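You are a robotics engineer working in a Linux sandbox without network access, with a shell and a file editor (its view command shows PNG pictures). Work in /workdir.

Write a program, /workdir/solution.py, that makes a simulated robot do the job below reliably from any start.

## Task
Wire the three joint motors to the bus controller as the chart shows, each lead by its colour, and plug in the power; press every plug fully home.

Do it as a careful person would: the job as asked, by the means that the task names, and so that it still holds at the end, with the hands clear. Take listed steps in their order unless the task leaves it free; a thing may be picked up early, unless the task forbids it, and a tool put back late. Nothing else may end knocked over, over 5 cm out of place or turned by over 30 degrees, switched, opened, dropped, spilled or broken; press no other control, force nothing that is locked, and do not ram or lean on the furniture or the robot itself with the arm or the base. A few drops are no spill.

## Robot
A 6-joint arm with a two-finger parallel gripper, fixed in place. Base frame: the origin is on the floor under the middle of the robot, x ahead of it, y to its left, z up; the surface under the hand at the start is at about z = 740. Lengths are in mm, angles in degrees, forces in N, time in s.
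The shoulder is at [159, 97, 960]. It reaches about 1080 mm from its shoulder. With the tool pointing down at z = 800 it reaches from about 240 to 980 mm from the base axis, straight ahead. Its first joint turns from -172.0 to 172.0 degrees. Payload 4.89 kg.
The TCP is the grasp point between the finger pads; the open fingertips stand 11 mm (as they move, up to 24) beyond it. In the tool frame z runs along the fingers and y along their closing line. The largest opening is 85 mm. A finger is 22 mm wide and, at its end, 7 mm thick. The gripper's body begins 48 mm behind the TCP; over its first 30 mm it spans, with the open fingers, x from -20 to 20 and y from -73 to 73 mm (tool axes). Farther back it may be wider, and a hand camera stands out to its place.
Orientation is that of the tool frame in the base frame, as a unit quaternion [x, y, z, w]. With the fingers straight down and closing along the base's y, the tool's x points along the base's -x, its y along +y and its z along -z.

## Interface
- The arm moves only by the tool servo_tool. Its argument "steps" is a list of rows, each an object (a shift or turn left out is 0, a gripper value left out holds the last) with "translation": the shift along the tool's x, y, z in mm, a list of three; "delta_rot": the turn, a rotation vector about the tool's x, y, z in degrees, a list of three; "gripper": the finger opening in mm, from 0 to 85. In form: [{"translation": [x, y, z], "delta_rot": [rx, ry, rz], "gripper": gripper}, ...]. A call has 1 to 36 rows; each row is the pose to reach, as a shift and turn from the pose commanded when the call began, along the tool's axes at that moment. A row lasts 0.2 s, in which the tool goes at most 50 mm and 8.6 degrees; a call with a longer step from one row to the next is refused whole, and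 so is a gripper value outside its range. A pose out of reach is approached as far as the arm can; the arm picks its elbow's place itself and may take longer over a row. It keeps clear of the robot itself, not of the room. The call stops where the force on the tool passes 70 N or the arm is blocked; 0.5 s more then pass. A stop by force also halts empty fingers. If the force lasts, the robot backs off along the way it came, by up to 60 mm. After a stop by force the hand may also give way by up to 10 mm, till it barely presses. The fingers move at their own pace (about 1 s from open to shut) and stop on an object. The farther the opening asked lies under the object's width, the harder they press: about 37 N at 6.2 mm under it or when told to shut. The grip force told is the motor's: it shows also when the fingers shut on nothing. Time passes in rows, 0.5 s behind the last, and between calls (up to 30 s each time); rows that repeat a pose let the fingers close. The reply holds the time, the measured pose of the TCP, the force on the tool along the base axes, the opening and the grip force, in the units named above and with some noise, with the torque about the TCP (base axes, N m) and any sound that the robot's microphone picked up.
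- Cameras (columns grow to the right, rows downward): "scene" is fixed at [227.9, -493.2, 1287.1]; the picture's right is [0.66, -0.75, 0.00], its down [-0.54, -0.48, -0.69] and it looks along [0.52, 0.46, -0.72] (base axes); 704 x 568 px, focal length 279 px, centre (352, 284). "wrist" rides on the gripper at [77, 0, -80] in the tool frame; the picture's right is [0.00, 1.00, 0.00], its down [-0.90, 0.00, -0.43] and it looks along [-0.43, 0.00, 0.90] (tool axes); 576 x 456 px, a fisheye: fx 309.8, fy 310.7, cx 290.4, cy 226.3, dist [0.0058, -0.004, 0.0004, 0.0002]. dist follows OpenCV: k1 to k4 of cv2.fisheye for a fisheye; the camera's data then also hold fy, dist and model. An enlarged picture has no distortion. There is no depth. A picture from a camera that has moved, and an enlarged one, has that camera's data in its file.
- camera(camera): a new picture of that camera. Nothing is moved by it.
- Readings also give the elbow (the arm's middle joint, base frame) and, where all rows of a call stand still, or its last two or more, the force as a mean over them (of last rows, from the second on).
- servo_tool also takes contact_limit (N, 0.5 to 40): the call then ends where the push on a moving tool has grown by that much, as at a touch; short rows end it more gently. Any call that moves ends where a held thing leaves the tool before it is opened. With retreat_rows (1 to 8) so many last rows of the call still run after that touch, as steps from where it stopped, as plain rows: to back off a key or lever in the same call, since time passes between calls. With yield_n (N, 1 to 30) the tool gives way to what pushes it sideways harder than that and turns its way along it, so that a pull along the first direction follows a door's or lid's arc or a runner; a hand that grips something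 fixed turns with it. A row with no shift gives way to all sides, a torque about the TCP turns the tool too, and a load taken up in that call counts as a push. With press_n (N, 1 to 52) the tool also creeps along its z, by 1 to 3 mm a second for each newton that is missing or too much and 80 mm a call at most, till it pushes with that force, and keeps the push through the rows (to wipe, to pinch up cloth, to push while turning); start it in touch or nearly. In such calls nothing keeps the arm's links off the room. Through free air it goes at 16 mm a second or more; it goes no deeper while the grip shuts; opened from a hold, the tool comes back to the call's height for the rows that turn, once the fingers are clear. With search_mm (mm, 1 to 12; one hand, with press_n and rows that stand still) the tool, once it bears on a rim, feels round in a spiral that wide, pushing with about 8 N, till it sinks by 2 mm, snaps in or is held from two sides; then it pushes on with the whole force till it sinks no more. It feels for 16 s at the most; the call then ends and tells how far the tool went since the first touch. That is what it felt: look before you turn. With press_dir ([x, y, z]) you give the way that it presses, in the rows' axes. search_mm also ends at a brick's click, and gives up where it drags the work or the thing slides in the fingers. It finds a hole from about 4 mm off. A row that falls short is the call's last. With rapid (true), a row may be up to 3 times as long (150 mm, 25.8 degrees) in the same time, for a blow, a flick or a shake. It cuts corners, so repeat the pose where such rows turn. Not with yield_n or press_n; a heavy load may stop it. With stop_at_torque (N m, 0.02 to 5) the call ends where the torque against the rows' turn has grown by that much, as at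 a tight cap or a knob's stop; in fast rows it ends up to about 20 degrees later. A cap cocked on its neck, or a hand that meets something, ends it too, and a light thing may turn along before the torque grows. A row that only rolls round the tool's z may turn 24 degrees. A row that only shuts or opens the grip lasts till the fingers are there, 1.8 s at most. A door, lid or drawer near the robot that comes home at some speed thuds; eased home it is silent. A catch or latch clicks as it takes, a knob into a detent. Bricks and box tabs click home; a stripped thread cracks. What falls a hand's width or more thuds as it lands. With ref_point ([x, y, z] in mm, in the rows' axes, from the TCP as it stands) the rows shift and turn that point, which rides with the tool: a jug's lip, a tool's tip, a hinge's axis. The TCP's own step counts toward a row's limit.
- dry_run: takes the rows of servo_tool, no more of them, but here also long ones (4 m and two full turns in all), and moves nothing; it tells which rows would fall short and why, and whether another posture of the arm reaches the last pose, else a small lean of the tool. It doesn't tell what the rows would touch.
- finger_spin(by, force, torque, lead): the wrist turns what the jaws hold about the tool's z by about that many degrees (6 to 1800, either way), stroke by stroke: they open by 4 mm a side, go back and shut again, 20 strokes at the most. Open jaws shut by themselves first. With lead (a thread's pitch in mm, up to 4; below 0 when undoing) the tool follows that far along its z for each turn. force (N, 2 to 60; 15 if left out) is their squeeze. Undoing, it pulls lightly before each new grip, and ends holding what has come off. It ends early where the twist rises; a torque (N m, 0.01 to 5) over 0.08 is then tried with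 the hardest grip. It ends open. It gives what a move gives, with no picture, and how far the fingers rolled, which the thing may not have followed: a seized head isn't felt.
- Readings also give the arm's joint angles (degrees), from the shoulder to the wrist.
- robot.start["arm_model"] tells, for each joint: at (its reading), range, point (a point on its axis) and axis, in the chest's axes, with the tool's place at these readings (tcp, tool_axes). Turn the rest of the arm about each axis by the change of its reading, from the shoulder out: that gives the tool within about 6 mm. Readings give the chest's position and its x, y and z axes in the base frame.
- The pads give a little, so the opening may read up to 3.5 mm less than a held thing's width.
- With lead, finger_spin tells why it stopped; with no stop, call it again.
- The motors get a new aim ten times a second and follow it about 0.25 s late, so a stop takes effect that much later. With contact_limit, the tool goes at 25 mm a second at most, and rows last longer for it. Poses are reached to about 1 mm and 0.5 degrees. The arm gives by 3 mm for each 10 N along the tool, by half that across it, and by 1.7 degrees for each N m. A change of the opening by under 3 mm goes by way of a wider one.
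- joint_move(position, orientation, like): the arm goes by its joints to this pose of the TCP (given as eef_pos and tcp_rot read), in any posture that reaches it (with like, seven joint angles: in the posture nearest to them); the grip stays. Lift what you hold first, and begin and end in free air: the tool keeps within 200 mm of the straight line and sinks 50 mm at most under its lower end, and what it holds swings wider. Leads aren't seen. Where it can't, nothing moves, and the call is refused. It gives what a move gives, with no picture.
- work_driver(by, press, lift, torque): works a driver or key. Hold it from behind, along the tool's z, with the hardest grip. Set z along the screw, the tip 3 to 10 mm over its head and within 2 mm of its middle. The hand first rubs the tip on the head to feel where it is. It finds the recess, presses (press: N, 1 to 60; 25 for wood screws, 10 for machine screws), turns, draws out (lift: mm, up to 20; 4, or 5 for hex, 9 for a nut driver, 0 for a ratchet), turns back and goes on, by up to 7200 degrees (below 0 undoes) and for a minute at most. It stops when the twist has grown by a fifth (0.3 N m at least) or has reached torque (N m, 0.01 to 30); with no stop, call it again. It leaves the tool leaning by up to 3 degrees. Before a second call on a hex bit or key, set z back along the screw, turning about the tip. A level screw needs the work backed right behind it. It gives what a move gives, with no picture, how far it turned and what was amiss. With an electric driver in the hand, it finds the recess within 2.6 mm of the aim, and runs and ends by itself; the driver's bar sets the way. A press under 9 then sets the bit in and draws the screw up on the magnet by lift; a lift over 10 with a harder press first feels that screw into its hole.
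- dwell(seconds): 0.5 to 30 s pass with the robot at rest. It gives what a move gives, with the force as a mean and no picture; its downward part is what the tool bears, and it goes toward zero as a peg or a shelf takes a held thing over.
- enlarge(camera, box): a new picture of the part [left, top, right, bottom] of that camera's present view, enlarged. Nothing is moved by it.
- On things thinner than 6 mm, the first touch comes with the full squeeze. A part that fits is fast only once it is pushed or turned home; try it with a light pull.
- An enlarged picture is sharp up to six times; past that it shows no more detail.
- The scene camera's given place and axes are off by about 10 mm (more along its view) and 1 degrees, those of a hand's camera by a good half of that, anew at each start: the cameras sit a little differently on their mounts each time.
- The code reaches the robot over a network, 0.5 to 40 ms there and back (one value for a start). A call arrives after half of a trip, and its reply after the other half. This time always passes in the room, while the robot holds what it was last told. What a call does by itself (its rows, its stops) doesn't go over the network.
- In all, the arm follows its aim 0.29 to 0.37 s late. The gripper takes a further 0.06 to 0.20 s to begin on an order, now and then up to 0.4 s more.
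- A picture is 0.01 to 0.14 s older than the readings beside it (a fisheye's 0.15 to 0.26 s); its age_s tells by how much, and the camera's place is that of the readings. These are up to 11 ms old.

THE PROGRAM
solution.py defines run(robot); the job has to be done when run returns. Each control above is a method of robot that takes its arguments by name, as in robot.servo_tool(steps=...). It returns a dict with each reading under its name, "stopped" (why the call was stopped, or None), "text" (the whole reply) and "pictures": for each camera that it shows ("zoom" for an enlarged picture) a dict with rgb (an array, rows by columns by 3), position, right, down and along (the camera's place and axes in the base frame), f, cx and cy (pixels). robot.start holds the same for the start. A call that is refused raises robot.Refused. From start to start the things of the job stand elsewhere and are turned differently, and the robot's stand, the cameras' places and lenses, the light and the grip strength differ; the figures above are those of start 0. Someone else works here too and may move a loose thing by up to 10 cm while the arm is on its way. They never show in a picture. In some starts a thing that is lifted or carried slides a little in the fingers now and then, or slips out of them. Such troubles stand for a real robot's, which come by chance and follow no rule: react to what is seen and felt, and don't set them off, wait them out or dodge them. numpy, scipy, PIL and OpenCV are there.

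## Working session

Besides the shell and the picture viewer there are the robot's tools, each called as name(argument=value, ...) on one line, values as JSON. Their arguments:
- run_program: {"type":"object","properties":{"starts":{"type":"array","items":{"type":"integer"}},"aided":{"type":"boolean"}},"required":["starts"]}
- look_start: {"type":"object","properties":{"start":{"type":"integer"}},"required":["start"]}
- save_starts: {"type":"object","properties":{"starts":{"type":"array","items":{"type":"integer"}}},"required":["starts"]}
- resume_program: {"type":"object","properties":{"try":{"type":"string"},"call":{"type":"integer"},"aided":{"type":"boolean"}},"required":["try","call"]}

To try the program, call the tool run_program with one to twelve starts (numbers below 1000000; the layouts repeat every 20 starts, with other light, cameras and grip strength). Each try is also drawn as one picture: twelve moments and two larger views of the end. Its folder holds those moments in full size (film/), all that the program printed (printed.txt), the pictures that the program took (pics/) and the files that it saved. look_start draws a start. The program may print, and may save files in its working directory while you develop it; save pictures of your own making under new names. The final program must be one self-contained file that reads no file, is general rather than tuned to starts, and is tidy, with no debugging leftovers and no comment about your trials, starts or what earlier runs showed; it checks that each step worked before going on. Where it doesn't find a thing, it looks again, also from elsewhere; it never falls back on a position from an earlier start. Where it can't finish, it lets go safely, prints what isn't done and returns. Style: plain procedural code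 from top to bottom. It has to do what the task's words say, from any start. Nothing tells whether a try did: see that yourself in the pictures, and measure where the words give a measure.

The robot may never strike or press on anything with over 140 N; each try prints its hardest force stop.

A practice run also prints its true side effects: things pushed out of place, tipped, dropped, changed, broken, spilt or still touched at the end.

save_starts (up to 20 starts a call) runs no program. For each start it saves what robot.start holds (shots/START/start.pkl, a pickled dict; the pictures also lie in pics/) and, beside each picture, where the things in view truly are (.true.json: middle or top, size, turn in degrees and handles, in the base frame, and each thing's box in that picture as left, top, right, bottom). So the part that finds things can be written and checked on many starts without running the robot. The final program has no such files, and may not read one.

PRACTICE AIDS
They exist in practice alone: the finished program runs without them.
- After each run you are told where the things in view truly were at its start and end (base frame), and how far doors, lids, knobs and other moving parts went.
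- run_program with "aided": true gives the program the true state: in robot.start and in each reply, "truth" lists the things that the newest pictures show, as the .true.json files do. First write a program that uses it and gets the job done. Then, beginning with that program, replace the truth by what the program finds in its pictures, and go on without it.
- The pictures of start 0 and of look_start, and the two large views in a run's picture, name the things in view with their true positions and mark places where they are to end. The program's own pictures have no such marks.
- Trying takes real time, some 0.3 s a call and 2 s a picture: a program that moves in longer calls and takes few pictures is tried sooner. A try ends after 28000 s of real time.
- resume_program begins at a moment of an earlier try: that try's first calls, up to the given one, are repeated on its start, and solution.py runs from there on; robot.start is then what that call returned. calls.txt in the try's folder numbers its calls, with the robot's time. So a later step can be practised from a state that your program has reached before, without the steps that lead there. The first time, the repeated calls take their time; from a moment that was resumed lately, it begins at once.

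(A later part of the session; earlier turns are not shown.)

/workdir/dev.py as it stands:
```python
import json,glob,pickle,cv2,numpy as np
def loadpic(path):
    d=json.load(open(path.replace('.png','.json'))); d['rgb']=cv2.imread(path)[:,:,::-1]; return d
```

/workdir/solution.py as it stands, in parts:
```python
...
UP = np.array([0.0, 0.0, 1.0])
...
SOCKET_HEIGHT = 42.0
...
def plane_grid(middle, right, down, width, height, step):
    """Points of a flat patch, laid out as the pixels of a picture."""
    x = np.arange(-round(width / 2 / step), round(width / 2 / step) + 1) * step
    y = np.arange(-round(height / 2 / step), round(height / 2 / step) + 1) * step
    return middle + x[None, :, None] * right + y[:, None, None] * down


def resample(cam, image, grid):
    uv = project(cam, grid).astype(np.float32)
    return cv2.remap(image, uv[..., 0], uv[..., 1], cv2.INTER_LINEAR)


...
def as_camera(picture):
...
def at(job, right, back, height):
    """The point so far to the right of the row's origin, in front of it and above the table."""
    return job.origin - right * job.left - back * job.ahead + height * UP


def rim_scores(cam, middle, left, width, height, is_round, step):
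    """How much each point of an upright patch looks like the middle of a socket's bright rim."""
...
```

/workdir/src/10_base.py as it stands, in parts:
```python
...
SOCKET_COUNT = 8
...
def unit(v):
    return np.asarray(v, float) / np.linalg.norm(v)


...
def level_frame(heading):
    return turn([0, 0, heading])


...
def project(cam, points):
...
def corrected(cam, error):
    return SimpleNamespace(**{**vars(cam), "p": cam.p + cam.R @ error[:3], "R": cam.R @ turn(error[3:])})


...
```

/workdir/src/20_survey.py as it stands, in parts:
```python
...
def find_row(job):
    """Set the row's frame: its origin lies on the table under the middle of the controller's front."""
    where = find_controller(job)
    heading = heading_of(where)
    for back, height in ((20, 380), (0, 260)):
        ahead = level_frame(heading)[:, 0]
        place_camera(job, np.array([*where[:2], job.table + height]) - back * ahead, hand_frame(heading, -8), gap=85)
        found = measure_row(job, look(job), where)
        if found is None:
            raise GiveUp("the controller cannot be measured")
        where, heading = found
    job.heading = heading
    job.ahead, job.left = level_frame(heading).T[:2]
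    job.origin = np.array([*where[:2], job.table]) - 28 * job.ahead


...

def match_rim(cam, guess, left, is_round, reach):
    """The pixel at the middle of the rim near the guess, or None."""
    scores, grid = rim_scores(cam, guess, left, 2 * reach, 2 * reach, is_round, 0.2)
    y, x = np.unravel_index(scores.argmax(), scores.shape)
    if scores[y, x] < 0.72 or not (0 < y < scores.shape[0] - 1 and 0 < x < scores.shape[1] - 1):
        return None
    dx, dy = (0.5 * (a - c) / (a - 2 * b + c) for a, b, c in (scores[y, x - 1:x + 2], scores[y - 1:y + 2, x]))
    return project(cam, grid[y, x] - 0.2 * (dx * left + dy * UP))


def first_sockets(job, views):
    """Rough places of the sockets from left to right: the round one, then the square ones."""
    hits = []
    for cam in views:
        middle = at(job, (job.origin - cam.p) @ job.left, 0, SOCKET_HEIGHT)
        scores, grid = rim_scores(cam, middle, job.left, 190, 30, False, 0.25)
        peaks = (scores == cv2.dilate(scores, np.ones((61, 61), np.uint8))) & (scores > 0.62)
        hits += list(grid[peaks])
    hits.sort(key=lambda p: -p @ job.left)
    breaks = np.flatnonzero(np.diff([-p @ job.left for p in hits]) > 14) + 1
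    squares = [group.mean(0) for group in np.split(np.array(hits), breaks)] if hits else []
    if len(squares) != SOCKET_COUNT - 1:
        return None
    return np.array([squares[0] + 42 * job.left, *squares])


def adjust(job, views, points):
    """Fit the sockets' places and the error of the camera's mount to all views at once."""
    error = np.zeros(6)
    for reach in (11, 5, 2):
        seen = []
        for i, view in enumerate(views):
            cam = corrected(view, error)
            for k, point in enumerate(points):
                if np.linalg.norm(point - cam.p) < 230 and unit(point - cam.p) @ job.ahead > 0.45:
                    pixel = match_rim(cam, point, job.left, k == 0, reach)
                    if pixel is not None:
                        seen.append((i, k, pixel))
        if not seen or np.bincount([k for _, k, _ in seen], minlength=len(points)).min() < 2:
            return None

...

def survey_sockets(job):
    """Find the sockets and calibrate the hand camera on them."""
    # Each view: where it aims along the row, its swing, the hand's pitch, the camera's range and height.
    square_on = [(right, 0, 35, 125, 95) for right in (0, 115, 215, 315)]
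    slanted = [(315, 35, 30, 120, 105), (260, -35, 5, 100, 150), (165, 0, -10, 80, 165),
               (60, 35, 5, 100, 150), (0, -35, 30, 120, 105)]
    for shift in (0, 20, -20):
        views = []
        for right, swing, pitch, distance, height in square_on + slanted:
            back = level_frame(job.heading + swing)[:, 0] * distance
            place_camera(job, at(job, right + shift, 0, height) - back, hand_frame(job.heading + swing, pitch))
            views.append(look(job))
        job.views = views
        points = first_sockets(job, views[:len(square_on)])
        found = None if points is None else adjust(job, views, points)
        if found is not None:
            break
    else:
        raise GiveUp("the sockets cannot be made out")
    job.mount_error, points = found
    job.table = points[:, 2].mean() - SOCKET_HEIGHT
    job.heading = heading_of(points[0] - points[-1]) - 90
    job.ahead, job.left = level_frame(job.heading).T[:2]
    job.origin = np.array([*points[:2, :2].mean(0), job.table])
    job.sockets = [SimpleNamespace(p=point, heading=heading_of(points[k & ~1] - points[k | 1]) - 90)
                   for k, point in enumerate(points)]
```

run_program(starts=[1,3,5,11,16,18], aided=true)

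```text
start 1: the program ran to its end; ended at 87 s after 62 calls; force stops 0; side effects: none; picture: runs/008_start1/film.png
truly, at the start (base frame, mm): orange lead middle [399.0, -334.0, 743.0]; orange plug middle [499.0, -336.0, 746.0], turned -118.0 degrees; orange plug middle [454.0, -417.0, 746.0], turned -118.0 degrees; yellow lead middle [386.0, -323.0, 744.0]; yellow plug middle [470.0, -381.0, 746.0], turned -149.0 degrees; yellow plug middle [395.0, -413.0, 746.0], turned -142.0 degrees; green lead middle [213.0, -527.0, 743.0]; green plug middle [311.0, -533.0, 746.0], turned -120.0 degrees; green plug middle [267.0, -610.0, 746.0], turned -120.0 degrees; power lead middle [538.0, -229.0, 749.0]; black plug middle [529.0, -297.0, 746.0], turned -137.0 degrees
truly, at the end (base frame, mm): orange lead middle [399.0, -334.0, 743.0]; orange plug middle [499.0, -336.0, 746.0], turned -118.0 degrees; orange plug middle [454.0, -417.0, 746.0], turned -118.0 degrees; yellow lead middle [386.0, -323.0, 744.0]; yellow plug middle [470.0, -381.0, 746.0], turned -149.0 degrees; yellow plug middle [395.0, -413.0, 746.0], turned -142.0 degrees; green lead middle [213.0, -527.0, 743.0]; green plug middle [311.0, -533.0, 746.0], turned -120.0 degrees; green plug middle [267.0, -610.0, 746.0], turned -120.0 degrees; power lead middle [538.0, -229.0, 749.0]; black plug middle [529.0, -297.0, 746.0], turned -137.0 degrees; wiring chart middle [577.0, -707.0, 873.0], turned -154.0 degrees
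row [ 557.2 -379.3  740. ] -45.3
err [ 4.32  1.9   4.08 -0.23 -0.01 -0.15] res 0.076 40 table 739.87 heading -44.99
[(-21.0, -0.0, 781.8, -45.0), (21.0, 0.0, 781.8, -45.0), (97.1, 0.1, 781.9, -44.9), (133.1, -0.0, 781.8, -44.9), (197.2, 0.1, 781.9, -45.1), (233.1, 0.2, 781.9, -45.1), (297.2, 0.1, 781.9, -44.8), (333.1, -0.0, 781.9, -44.8)]

start 3: the program ran to its end; ended at 86 s after 58 calls; force stops 0; side effects: none; picture: runs/008_start3/film.png
truly, at the start (base frame, mm): orange lead middle [604.0, -347.0, 743.0]; orange plug middle [697.0, -377.0, 746.0], turned -135.0 degrees; orange plug middle [635.0, -440.0, 746.0], turned -135.0 degrees; yellow lead middle [444.0, -365.0, 742.0]; yellow plug middle [518.0, -429.0, 746.0], turned -157.0 degrees; yellow plug middle [437.0, -463.0, 746.0], turned -157.0 degrees; green lead middle [271.0, -528.0, 742.0]; green plug middle [369.0, -540.0, 746.0], turned -123.0 degrees; green plug middle [320.0, -613.0, 746.0], turned -123.0 degrees; power lead middle [657.0, -335.0, 753.0]; black plug middle [657.0, -416.0, 746.0], turned -141.0 degrees
truly, at the end (base frame, mm): orange lead middle [604.0, -347.0, 743.0]; orange plug middle [697.0, -377.0, 746.0], turned -135.0 degrees; orange plug middle [635.0, -440.0, 746.0], turned -135.0 degrees; yellow lead middle [444.0, -365.0, 742.0]; yellow plug middle [518.0, -429.0, 746.0], turned -157.0 degrees; yellow plug middle [437.0, -463.0, 746.0], turned -157.0 degrees; green lead middle [271.0, -528.0, 742.0]; green plug middle [369.0, -540.0, 746.0], turned -123.0 degrees; green plug middle [320.0, -613.0, 746.0], turned -123.0 degrees; power lead middle [657.0, -335.0, 753.0]; black plug middle [657.0, -416.0, 746.0], turned -141.0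 degrees; wiring chart middle [722.0, -789.0, 873.0], turned -129.0 degrees
row [ 677.8 -487.9  740. ] -45.0
GIVEUP the sockets cannot be made out

start 5: the program ran to its end; ended at 85 s after 58 calls; force stops 0; side effects: none; picture: runs/008_start5/film.png
truly, at the start (base frame, mm): orange lead middle [440.0, -272.0, 743.0]; orange plug middle [536.0, -293.0, 746.0], turned -129.0 degrees; orange plug middle [481.0, -361.0, 746.0], turned -129.0 degrees; yellow lead middle [404.0, -207.0, 744.0]; yellow plug middle [461.0, -288.0, 747.0], turned -171.0 degrees; yellow plug middle [374.0, -300.0, 746.0], turned -171.0 degrees; green lead middle [305.0, -428.0, 743.0]; green plug middle [398.0, -395.0, 746.0], turned -97.0 degrees; green plug middle [388.0, -482.0, 746.0], turned -97.0 degrees; power lead middle [577.0, -185.0, 749.0]; black plug middle [560.0, -250.0, 746.0], turned -142.0 degrees
truly, at the end (base frame, mm): orange lead middle [440.0, -272.0, 743.0]; orange plug middle [536.0, -293.0, 746.0], turned -129.0 degrees; orange plug middle [481.0, -361.0, 746.0], turned -129.0 degrees; yellow lead middle [404.0, -207.0, 744.0]; yellow plug middle [461.0, -288.0, 747.0], turned -171.0 degrees; yellow plug middle [374.0, -300.0, 746.0], turned -171.0 degrees; green lead middle [305.0, -428.0, 743.0]; green plug middle [398.0, -395.0, 746.0], turned -97.0 degrees; green plug middle [388.0, -482.0, 746.0], turned -97.0 degrees; power lead middle [577.0, -185.0, 749.0]; black plug middle [560.0, -250.0, 746.0], turned -142.0 degrees; wiring chart middle [665.0, -676.0, 873.0], turned -143.0 degrees
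row [ 596.1 -336.1  740. ] -45.0
GIVEUP the sockets cannot be made out

start 11: the program ran to its end; ended at 64 s after 44 calls; force stops 0; side effects: none; picture: runs/008_start11/film.png
truly, at the start (base frame, mm): orange lead middle [494.0, -233.0, 743.0]; orange plug middle [583.0, -274.0, 746.0], turned -141.0 degrees; orange plug middle [515.0, -329.0, 746.0], turned -141.0 degrees; yellow lead middle [287.0, -405.0, 743.0]; yellow plug middle [386.0, -409.0, 746.0], turned -119.0 degrees; yellow plug middle [343.0, -486.0, 746.0], turned -119.0 degrees; green lead middle [191.0, -507.0, 743.0]; green plug middle [288.0, -525.0, 746.0], turned -127.0 degrees; green plug middle [235.0, -595.0, 746.0], turned -127.0 degrees; power lead middle [571.0, -282.0, 754.0]; black plug middle [572.0, -370.0, 746.0], turned -138.0 degrees
truly, at the end (base frame, mm): orange lead middle [494.0, -233.0, 743.0]; orange plug middle [583.0, -274.0, 746.0], turned -141.0 degrees; orange plug middle [515.0, -329.0, 746.0], turned -141.0 degrees; yellow lead middle [287.0, -405.0, 743.0]; yellow plug middle [386.0, -409.0, 746.0], turned -119.0 degrees; yellow plug middle [343.0, -486.0, 746.0], turned -119.0 degrees; green lead middle [191.0, -507.0, 743.0]; green plug middle [288.0, -525.0, 746.0], turned -127.0 degrees; green plug middle [235.0, -595.0, 746.0], turned -127.0 degrees; power lead middle [571.0, -282.0, 754.0]; black plug middle [572.0, -370.0, 746.0], turned -138.0 degrees
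row [ 599.5 -409.5  740. ] -45.0
err [-2.73  2.46 -3.13 -0.4  -0.42  0.01] res 0.065 39 table 739.9 heading -44.98
[(-21.0, 0.0, 781.8, -45.0), (21.0, -0.0, 781.8, -45.0), (97.1, 0.2, 781.9, -45.0), (133.0, 0.1, 782.0, -45.0), (197.0, 0.1, 781.9, -45.0), (232.9, 0.1, 781.9, -45.0), (297.0, 0.0, 781.9, -45.0), (332.9, 0.0, 782.0, -45.0)]

start 16: the program ran to its end; ended at 83 s after 58 calls; force stops 0; side effects: none; picture: runs/008_start16/film.png
truly, at the start (base frame, mm): orange lead middle [469.0, -413.0, 744.0]; orange plug middle [565.0, -393.0, 746.0], turned -105.0 degrees; orange plug middle [543.0, -478.0, 746.0], turned -105.0 degrees; yellow lead middle [423.0, -461.0, 743.0]; yellow plug middle [508.0, -506.0, 747.0], turned -147.0 degrees; yellow plug middle [436.0, -561.0, 746.0], turned -146.0 degrees; green lead middle [318.0, -630.0, 743.0]; green plug middle [415.0, -645.0, 746.0], turned -125.0 degrees; green plug middle [364.0, -717.0, 746.0], turned -125.0 degrees; power lead middle [648.0, -338.0, 749.0]; black plug middle [648.0, -409.0, 746.0], turned -143.0 degrees
truly, at the end (base frame, mm): orange lead middle [469.0, -413.0, 744.0]; orange plug middle [565.0, -393.0, 746.0], turned -105.0 degrees; orange plug middle [543.0, -478.0, 746.0], turned -105.0 degrees; yellow lead middle [423.0, -461.0, 743.0]; yellow plug middle [508.0, -506.0, 747.0], turned -147.0 degrees; yellow plug middle [436.0, -561.0, 746.0], turned -146.0 degrees; green lead middle [318.0, -630.0, 743.0]; green plug middle [415.0, -645.0, 746.0], turned -125.0 degrees; green plug middle [364.0, -717.0, 746.0], turned -125.0 degrees; power lead middle [648.0, -338.0, 749.0]; black plug middle [648.0, -409.0, 746.0], turned -143.0 degrees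; wiring chart middle [783.0, -779.0, 873.0], turned -144.0 degrees
row [ 679.2 -492.9  740. ] -44.7
GIVEUP the sockets cannot be made out

start 18: the program ran to its end; ended at 62 s after 44 calls; force stops 0; side effects: none; picture: runs/008_start18/film.png
truly, at the start (base frame, mm): orange lead middle [606.0, -374.0, 743.0]; orange plug middle [671.0, -447.0, 746.0], turned -165.0 degrees; orange plug middle [586.0, -470.0, 746.0], turned -165.0 degrees; yellow lead middle [476.0, -457.0, 743.0]; yellow plug middle [548.0, -523.0, 746.0], turned -159.0 degrees; yellow plug middle [466.0, -554.0, 746.0], turned -159.0 degrees; green lead middle [370.0, -672.0, 743.0]; green plug middle [468.0, -683.0, 746.0], turned -123.0 degrees; green plug middle [420.0, -757.0, 746.0], turned -123.0 degrees; power lead middle [718.0, -331.0, 749.0]; black plug middle [708.0, -397.0, 746.0], turned -141.0 degrees
truly, at the end (base frame, mm): orange lead middle [606.0, -374.0, 743.0]; orange plug middle [671.0, -447.0, 746.0], turned -165.0 degrees; orange plug middle [586.0, -470.0, 746.0], turned -165.0 degrees; yellow lead middle [476.0, -457.0, 743.0]; yellow plug middle [548.0, -523.0, 746.0], turned -159.0 degrees; yellow plug middle [466.0, -554.0, 746.0], turned -159.0 degrees; green lead middle [370.0, -672.0, 743.0]; green plug middle [468.0, -683.0, 746.0], turned -123.0 degrees; green plug middle [420.0, -757.0, 746.0], turned -123.0 degrees; power lead middle [718.0, -331.0, 749.0]; black plug middle [708.0, -397.0, 746.0], turned -141.0 degrees
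row [ 745.4 -485.3  740. ] -45.3
err [-2.4  -2.11 -1.39  0.22  0.04 -0.27] res 0.044 32 table 740.47 heading -45.27
[(-21.2, -0.4, 782.0, -46.3), (21.2, 0.4, 782.4, -46.3), (97.3, 0.8, 782.6, -44.8), (133.1, 0.5, 782.5, -44.8), (197.1, -0.2, 782.4, -45.3), (233.1, -0.2, 782.5, -45.3), (297.2, -0.4, 782.6, -45.3), (333.2, -0.4, 782.7, -45.3)]
```

```bash
cd /workdir; cat >> dev.py <<'E'
from types import SimpleNamespace
def loadjob(d):
    o=pickle.load(open(d+'/out.pkl','rb')); return SimpleNamespace(**o['job']),o
E
python3 - <<'E'
from solution import *
from dev import *
rows=[]
for st in (3,5,16):
    job,o=loadjob(f'runs/008_start{st}')
    fs=sorted(glob.glob(f'runs/008_start{st}/pics/*_wrist.png'))[3:12]
    views=[as_camera(loadpic(f)) for f in fs]
    r=[]
    for cam in views[:4]:
        middle = at(job, (job.origin - cam.p) @ job.left, 0, SOCKET_HEIGHT)
        scores, grid = rim_scores(cam, middle, job.left, 190, 30, False, 0.25)
        peaks = (scores == cv2.dilate(scores, np.ones((61, 61), np.uint8))) & (scores > 0.45)
        print(st,[(round((job.origin-p)@job.left),round(p[2]),round(float(s),2)) for p,s in zip(grid[peaks],scores[peaks])])
        r.append(resample(cam,cam.rgb,plane_grid(middle,-job.left,-UP,210,50,0.3))[:,:,::-1])
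    rows+= [np.hstack(r[:2]),np.hstack(r[2:])]
cv2.imwrite('tmp/a.png',np.vstack(rows))
E
```

```text
3 [(24, 785, 0.56)]
3 [(96, 785, 0.59), (135, 785, 0.57), (205, 785, 0.57)]
3 [(172, 790, 0.48), (126, 785, 0.61), (196, 785, 0.51), (235, 785, 0.52), (306, 785, 0.56)]
3 [(400, 796, 0.45), (272, 790, 0.47), (225, 785, 0.6), (296, 785, 0.5), (336, 784, 0.47)]
5 [(-93, 796, 0.45), (23, 775, 0.64)]
5 [(96, 776, 0.67), (135, 775, 0.66), (204, 775, 0.75)]
5 [(127, 776, 0.73), (196, 776, 0.65), (235, 775, 0.66), (304, 774, 0.76)]
5 [(227, 776, 0.71), (296, 776, 0.63), (335, 776, 0.67)]
16 [(102, 788, 0.66), (141, 788, 0.64), (19, 787, 0.61)]
16 [(173, 796, 0.51), (239, 788, 0.54), (91, 787, 0.68), (130, 787, 0.7), (200, 787, 0.6), (173, 786, 0.46)]
16 [(190, 787, 0.65), (230, 787, 0.6), (300, 787, 0.48), (340, 787, 0.49), (273, 785, 0.48)]
16 [(290, 786, 0.57), (330, 786, 0.47)]
```

View /workdir/tmp/a.png

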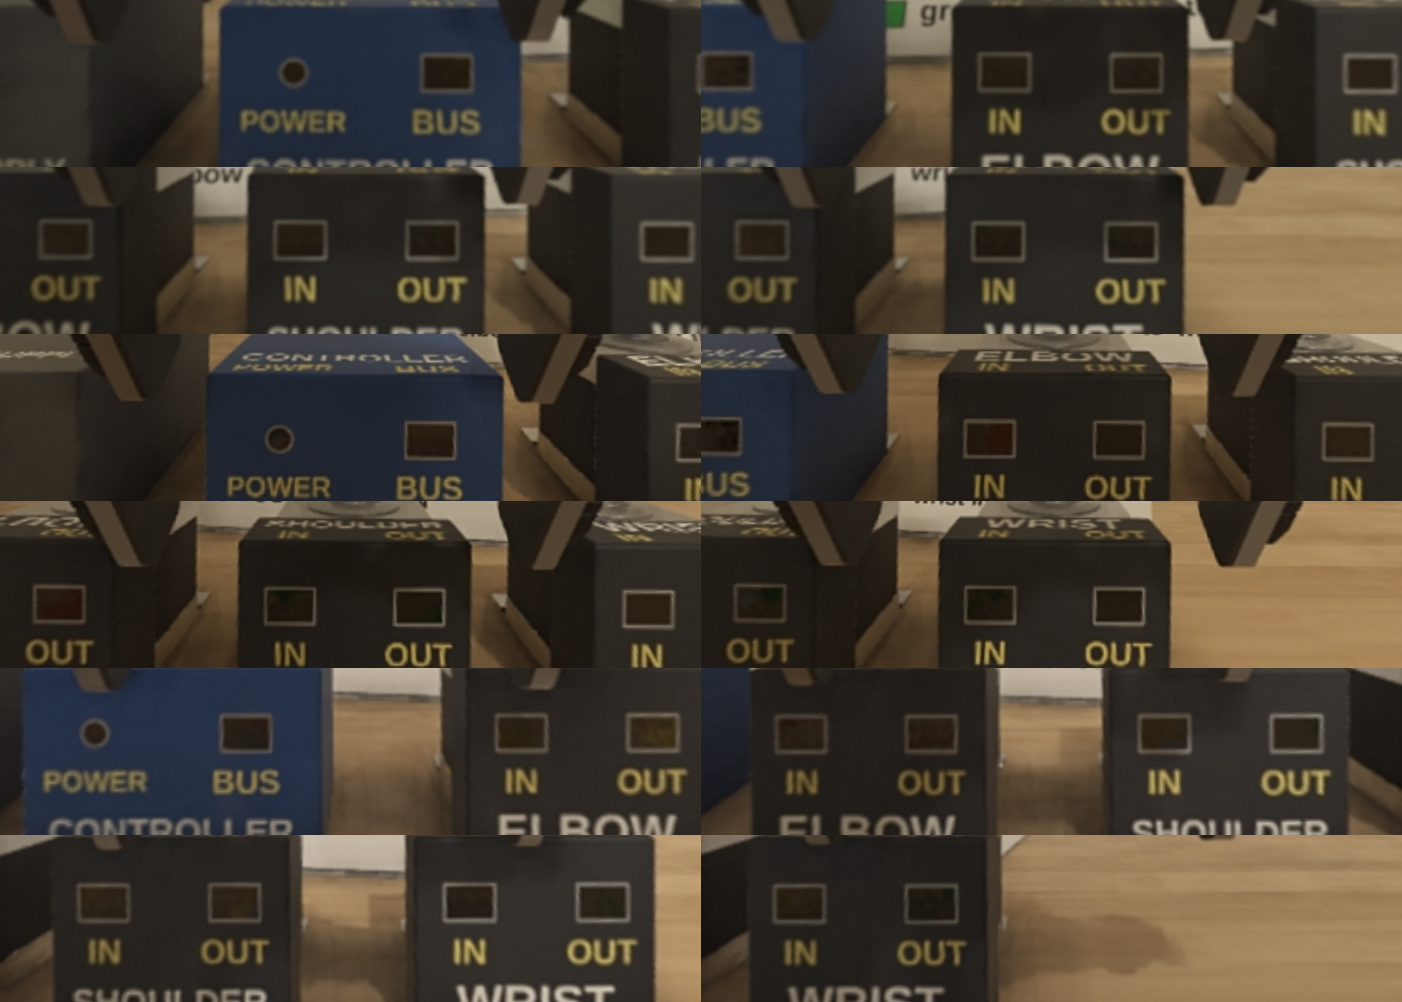

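```bash
cd /workdir; python3 - <<'E'
s=open('src/20_survey.py').read()
s=s.replace("- 28 * job.ahead","- 34 * job.ahead")
a=s.index("def match_rim"); b=s.index("def survey_sockets")
s=s[:a]+'''def match_rim(cam, guess, left, is_round, reach):
    """The pixel at the middle of the rim near the guess, or None."""
    sight = unit(guess - cam.p)
    scores, grid = max((rim_scores(cam, guess + depth * sight, left, 2 * reach, 2 * reach, is_round, 0.2)
                        for depth in ((-8, 0, 8) if reach > 5 else (0,))), key=lambda tried: tried[0].max())
    y, x = np.unravel_index(scores.argmax(), scores.shape)
    if scores[y, x] < 0.72 or not (0 < y < scores.shape[0] - 1 and 0 < x < scores.shape[1] - 1):
        return None
    dx, dy = (0.5 * (a - c) / (a - 2 * b + c) for a, b, c in (scores[y, x - 1:x + 2], scores[y - 1:y + 2, x]))
    return project(cam, grid[y, x] - 0.2 * (dx * left + dy * UP))


def first_sockets(job, views):
    """Rough places of the sockets from left to right: the round one, then the square ones."""
    def rims_on_plane(back):
        found = []
        for cam in views:
            middle = at(job, (job.origin - cam.p) @ job.left, back, SOCKET_HEIGHT)
            scores, grid = rim_scores(cam, middle, job.left, 190, 34, False, 0.25)
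            peaks = (scores == cv2.dilate(scores, np.ones((61, 61), np.uint8))) & (scores > 0.66)
            found += zip(scores[peaks], grid[peaks])
        return found

    best = max((rims_on_plane(back) for back in range(-16, 17, 4)), key=lambda found: sum(s - 0.6 for s, _ in found))
    hits = sorted((p for _, p in best), key=lambda p: -p @ job.left)
    breaks = np.flatnonzero(np.diff([-p @ job.left for p in hits]) > 14) + 1
    if len(breaks) != SOCKET_COUNT - 2:
        return None
    squares = [group.mean(0) for group in np.split(np.array(hits), breaks)]
    return np.array([squares[0] + 42 * job.left, *squares])


def adjust(job, views, points):
    """Fit the sockets' places and the error of the camera's mount to all views at once."""
    error = np.zeros(6)
    for reach in (14, 5, 2):
        seen = []
        for i, view in enumerate(views):
            cam = corrected(view, error)
            for k, point in enumerate(points):
                if np.linalg.norm(point - cam.p) < 260 and unit(point - cam.p) @ job.ahead > 0.4:
                    pixel = match_rim(cam, point, job.left, k == 0, reach)
                    if pixel is not None:
                        seen.append((i, k, pixel))

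        def misfit(x):
            cams, spots = [corrected(view, x[:6]) for view in views], x[6:].reshape(-1, 3)
            misses = [(project(cams[i], spots[k]) - pixel) * 0.4 for i, k, pixel in seen]
            return np.concatenate([*misses, x[:3] / 60, x[3:6] / 6, (spots - points).ravel() / 100])

        fit = least_squares(misfit, np.r_[error, points.ravel()], loss="soft_l1", f_scale=0.15)
        error, points = fit.x[:6], fit.x[6:].reshape(-1, 3)
    job.fit = fit; job.seen = seen
    sightings = np.bincount([k for _, k, _ in seen], minlength=len(points))
    if len(seen) < 26 or sightings.min() < 2 or np.median(abs(fit.fun[:2 * len(seen)])) > 0.15:
        return None
    return error, points


'''+s[b:]
open('src/20_survey.py','w').write(s)
E
cat src/10_base.py src/20_survey.py dev_collect.py > solution.py
cat > t_sock.py <<'E'
from solution import *
from dev import *
import time,sys
for d in sys.argv[1:]:
    job,o=loadjob(d); t=time.time()
    views=job.views
    if 'over' not in o: job.origin=job.origin-6*job.ahead
    points=first_sockets(job,views[:4])
    if points is None: print(d,'none'); continue
    r=adjust(job,views,points)
    print(d,round(time.time()-t,1),len(job.seen),np.bincount([i for i,_,_ in job.seen],minlength=len(views)),np.bincount([k for _,k,_ in job.seen]),np.median(abs(job.fit.fun[:2*len(job.seen)])).round(3), np.sqrt(np.diag(np.linalg.inv(job.fit.jac.T@job.fit.jac)))[:6].round(1)*0.07)
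    if r: print('   ',r[0].round(2),(r[1]@level_frame(-45)-r[1][0]@level_frame(-45)*[1,1,0]).round(1).T.tolist())
E
python3 t_sock.py runs/008_* runs/007_start9 runs/007_start10
```

```text
runs/008_start1 3.6 40 [4 7 6 4 2 5 4 5 3] [3 4 6 5 6 6 6 4] 0.06 [0.084 0.168 0.063 0.056 0.028 0.014]
    [ 4.35  1.97  4.07 -0.21 -0.01 -0.15] [[0.0, 0.0, -0.1, 0.0, -0.1, -0.2, -0.1, -0.1], [0.0, -42.1, -118.1, -154.1, -218.2, -254.2, -318.2, -354.1], [781.9, 781.8, 781.9, 781.9, 782.0, 782.0, 782.0, 782.0]]
runs/008_start11 3.9 37 [4 7 6 4 2 5 2 4 3] [3 4 5 7 6 4 5 3] 0.059 [0.091 0.189 0.077 0.063 0.028 0.014]
    [-2.72  2.4  -3.13 -0.42 -0.42  0.01] [[0.0, 0.0, -0.1, -0.1, -0.0, -0.0, 0.1, 0.1], [0.0, -42.1, -118.1, -154.0, -218.0, -254.0, -318.0, -354.0], [781.8, 781.8, 781.9, 781.9, 781.9, 781.9, 781.9, 782.0]]
runs/008_start16 4.1 43 [5 7 6 4 2 5 5 6 3] [4 5 5 5 7 6 6 5] 0.046 [0.091 0.154 0.07  0.049 0.028 0.014]
    [ -1.53 -10.6   -1.52   0.25   0.31   0.09] [[0.0, 0.1, 0.0, -0.0, 0.0, 0.1, 0.1, 0.1], [0.0, -42.0, -118.1, -154.1, -218.1, -254.1, -318.1, -354.1], [782.0, 781.9, 782.0, 782.1, 782.1, 782.1, 782.0, 782.0]]
runs/008_start18 4.0 37 [5 7 4 4 2 4 2 5 4] [2 4 4 4 6 7 5 5] 0.038 [0.147 0.196 0.105 0.063 0.035 0.014]
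    [-2.64 -2.43 -1.28  0.16  0.11 -0.29] [[0.0, -1.4, -1.6, -1.4, -1.4, -1.4, -1.3, -1.4], [0.0, -42.4, -118.5, -154.3, -218.4, -254.3, -318.4, -354.4], [781.9, 782.4, 782.4, 782.3, 782.5, 782.5, 782.5, 782.5]]
runs/008_start3 4.2 42 [4 6 7 5 3 5 6 4 2] [5 6 6 7 4 6 5 3] 0.044 [0.084 0.161 0.07  0.063 0.028 0.014]
    [-3.62 -6.18  2.97  0.18 -0.08 -0.2 ] [[0.0, -0.1, 0.0, 0.0, 0.1, 0.2, 0.2, 0.3], [0.0, -42.0, -118.0, -154.0, -218.0, -254.0, -318.1, -354.1], [782.1, 782.1, 782.1, 782.0, 782.0, 781.9, 781.9, 781.9]]
runs/008_start5 4.5 39 [4 6 6 5 3 5 3 5 2] [4 4 6 7 5 6 4 3] 0.047 [0.077 0.168 0.063 0.056 0.028 0.014]
    [-2.28  7.29  7.51  0.22 -0.52 -0.41] [[0.0, -0.0, -0.0, -0.1, -0.0, -0.0, 0.0, 0.2], [0.0, -42.1, -118.0, -154.0, -218.0, -254.0, -318.0, -354.0], [782.0, 782.0, 782.0, 782.0, 782.0, 782.0, 781.9, 781.7]]
runs/007_start9 3.6 35 [4 6 6 4 2 5 2 4 2] [3 4 5 6 6 4 4 3] 0.038 [0.091 0.217 0.07  0.07  0.035 0.014]
    [ 4.87  5.72 -1.78  0.03 -0.21  0.21] [[0.0, 0.1, 0.2, 0.3, 0.3, 0.3, 0.2, 0.3], [0.0, -42.0, -118.0, -154.0, -218.0, -254.0, -318.0, -353.9], [782.3, 782.2, 782.2, 782.2, 782.1, 782.1, 782.2, 782.2]]
runs/007_start10 3.3 42 [5 7 6 4 2 5 5 5 3] [3 4 6 5 7 6 6 5] 0.04 [0.077 0.154 0.063 0.056 0.028 0.014]
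    [ 2.32 -1.62  1.66  0.45 -0.68 -0.09] [[0.0, -0.1, -0.1, 0.0, 0.1, 0.1, 0.1, 0.1], [0.0, -42.0, -117.9, -153.9, -217.9, -253.9, -318.0, -354.0], [782.2, 782.2, 782.1, 782.1, 782.0, 782.0, 782.0, 782.0]]
```

```bash
cd /workdir; python3 - <<'E'
from solution import *
from dev import *
job,o=loadjob('runs/008_start1')
f=lambda c:c.rgb[::-1,::-1,::-1]
top=np.hstack([f(o['over'][0]),f(o['over'][1]),f(o['chart'])])
cl=[cv2.resize(f(v),(216,216),interpolation=cv2.INTER_AREA) for t,vs in o['close'] for v in vs]
job,o=loadjob('runs/008_start11')
cl2=[cv2.resize(f(v),(216,216),interpolation=cv2.INTER_AREA) for t,vs in o['close'] for v in vs]
job,o=loadjob('runs/007_start9')
cl3=[cv2.resize(f(v),(216,216),interpolation=cv2.INTER_AREA) for t,vs in o['close'] for v in vs]
cv2.imwrite('tmp/a.png',np.vstack([top,np.hstack(cl),np.hstack(cl2),np.hstack(cl3)]))
E
```

```text
(no output)
```

View /workdir/tmp/a.png

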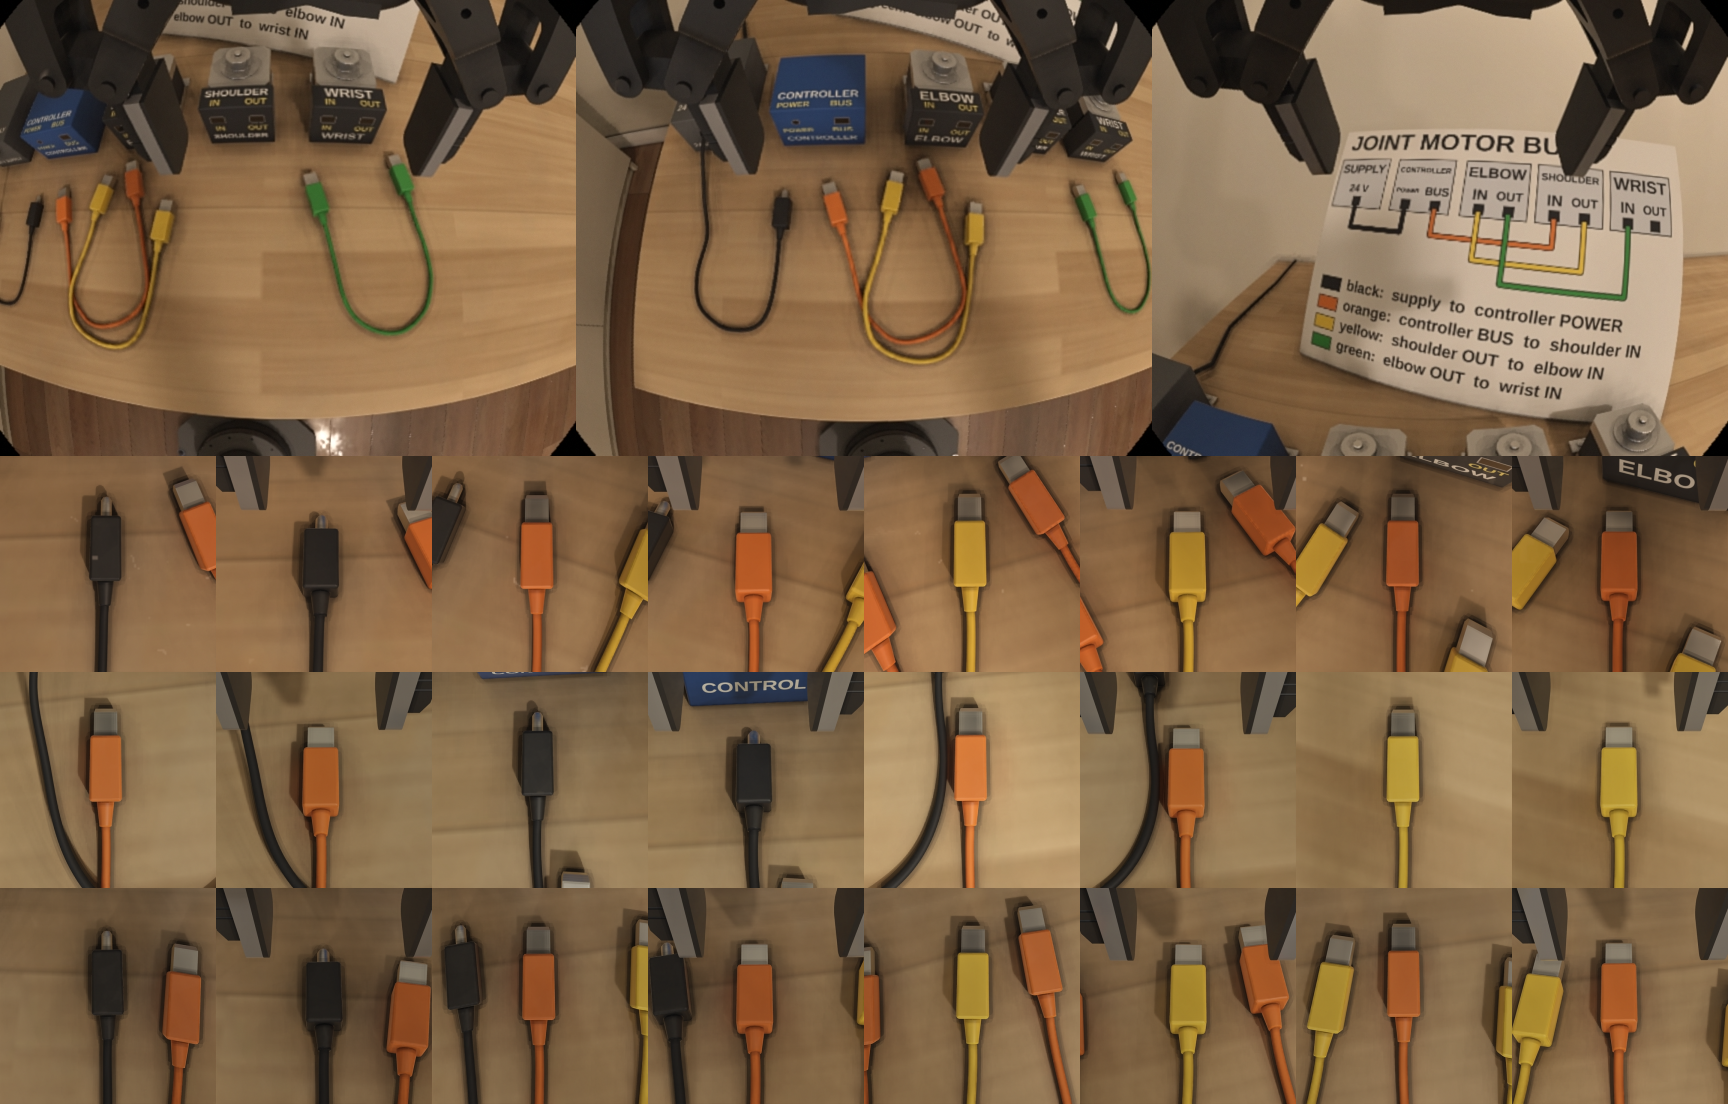

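```bash
cd /workdir; python3 - <<'E'
from solution import *
from dev import *
ims=[];ims2=[]
for d in ['runs/007_start9','runs/007_start10','runs/008_start1','runs/008_start11','runs/008_start18']:
    job,o=loadjob(d)
    cam=o['over'][0]
    wood=np.median(resample(cam,cam.rgb,plane_grid(at(job,200,160,0),-job.left,-job.ahead,400,200,2)).reshape(-1,3),0)
    print(d,wood,[np.median(v.rgb.reshape(-1,3),0).tolist() for t,vs in o['close'][:2] for v in vs])
    px=np.vstack([cv2.GaussianBlur(v.rgb,(0,0),1).reshape(-1,3)[::3] for t,vs in o['close'] for v in vs]+[resample(cam,cam.rgb,plane_grid(at(job,200,160,0),-job.left,-job.ahead,400,200,.7)).reshape(-1,3)]).astype(float)
    L=np.log((px+6)/(wood+6)); u=L[:,0]-L[:,1]; v=L[:,2]-L[:,1]; br=L.mean(1)
    for a,b,lst in ((u,v,ims),(v,br,ims2)):
        im=np.zeros((340,340,3)); n=np.zeros((340,340))
        x=np.clip((a+1.4)/2.2*340,0,339).astype(int); y=np.clip((0.8-b)/2.6*340,0,339).astype(int)
        np.add.at(im,(y,x),px); np.add.at(n,(y,x),1)
        im=np.where(n[...,None]>2,im/np.maximum(n,1)[...,None],255).astype(np.uint8)[:,:,::-1].copy()
        for t in np.arange(-1.6,0.81,0.4):
            cv2.line(im,(int((t+1.4)/2.2*340),0),(int((t+1.4)/2.2*340),339),(200,200,200) if abs(t)>.01 else (255,0,0),1); cv2.line(im,(0,int((0.8-t)/2.6*340)),(339,int((0.8-t)/2.6*340)),(200,200,200) if abs(t)>.01 else (255,0,0),1)
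        lst.append(im)
cv2.imwrite('tmp/a.png',np.vstack([np.hstack(ims),np.hstack(ims2)]))
E
```

```text
runs/007_start9 [154. 124.  85.] [[113.0, 86.0, 60.0], [101.0, 78.0, 53.0], [116.0, 87.0, 59.0], [112.0, 85.0, 58.0]]
runs/007_start10 [153. 114.  74.] [[132.0, 98.0, 65.0], [129.0, 95.0, 63.0], [145.0, 106.0, 71.0], [131.0, 93.0, 63.0]]
runs/008_start1 [152. 115.  75.] [[135.0, 100.0, 68.0], [138.0, 103.0, 69.0], [134.0, 98.0, 65.0], [131.0, 96.0, 64.0]]
runs/008_start11 [159. 131.  90.] [[148.0, 120.0, 84.0], [133.0, 106.0, 74.0], [135.0, 110.0, 77.0], [127.0, 105.0, 74.0]]
runs/008_start18 [166. 131.  86.] [[105.0, 81.0, 52.0], [87.0, 70.0, 46.0], [118.0, 89.0, 58.0], [100.0, 76.0, 51.0]]
```

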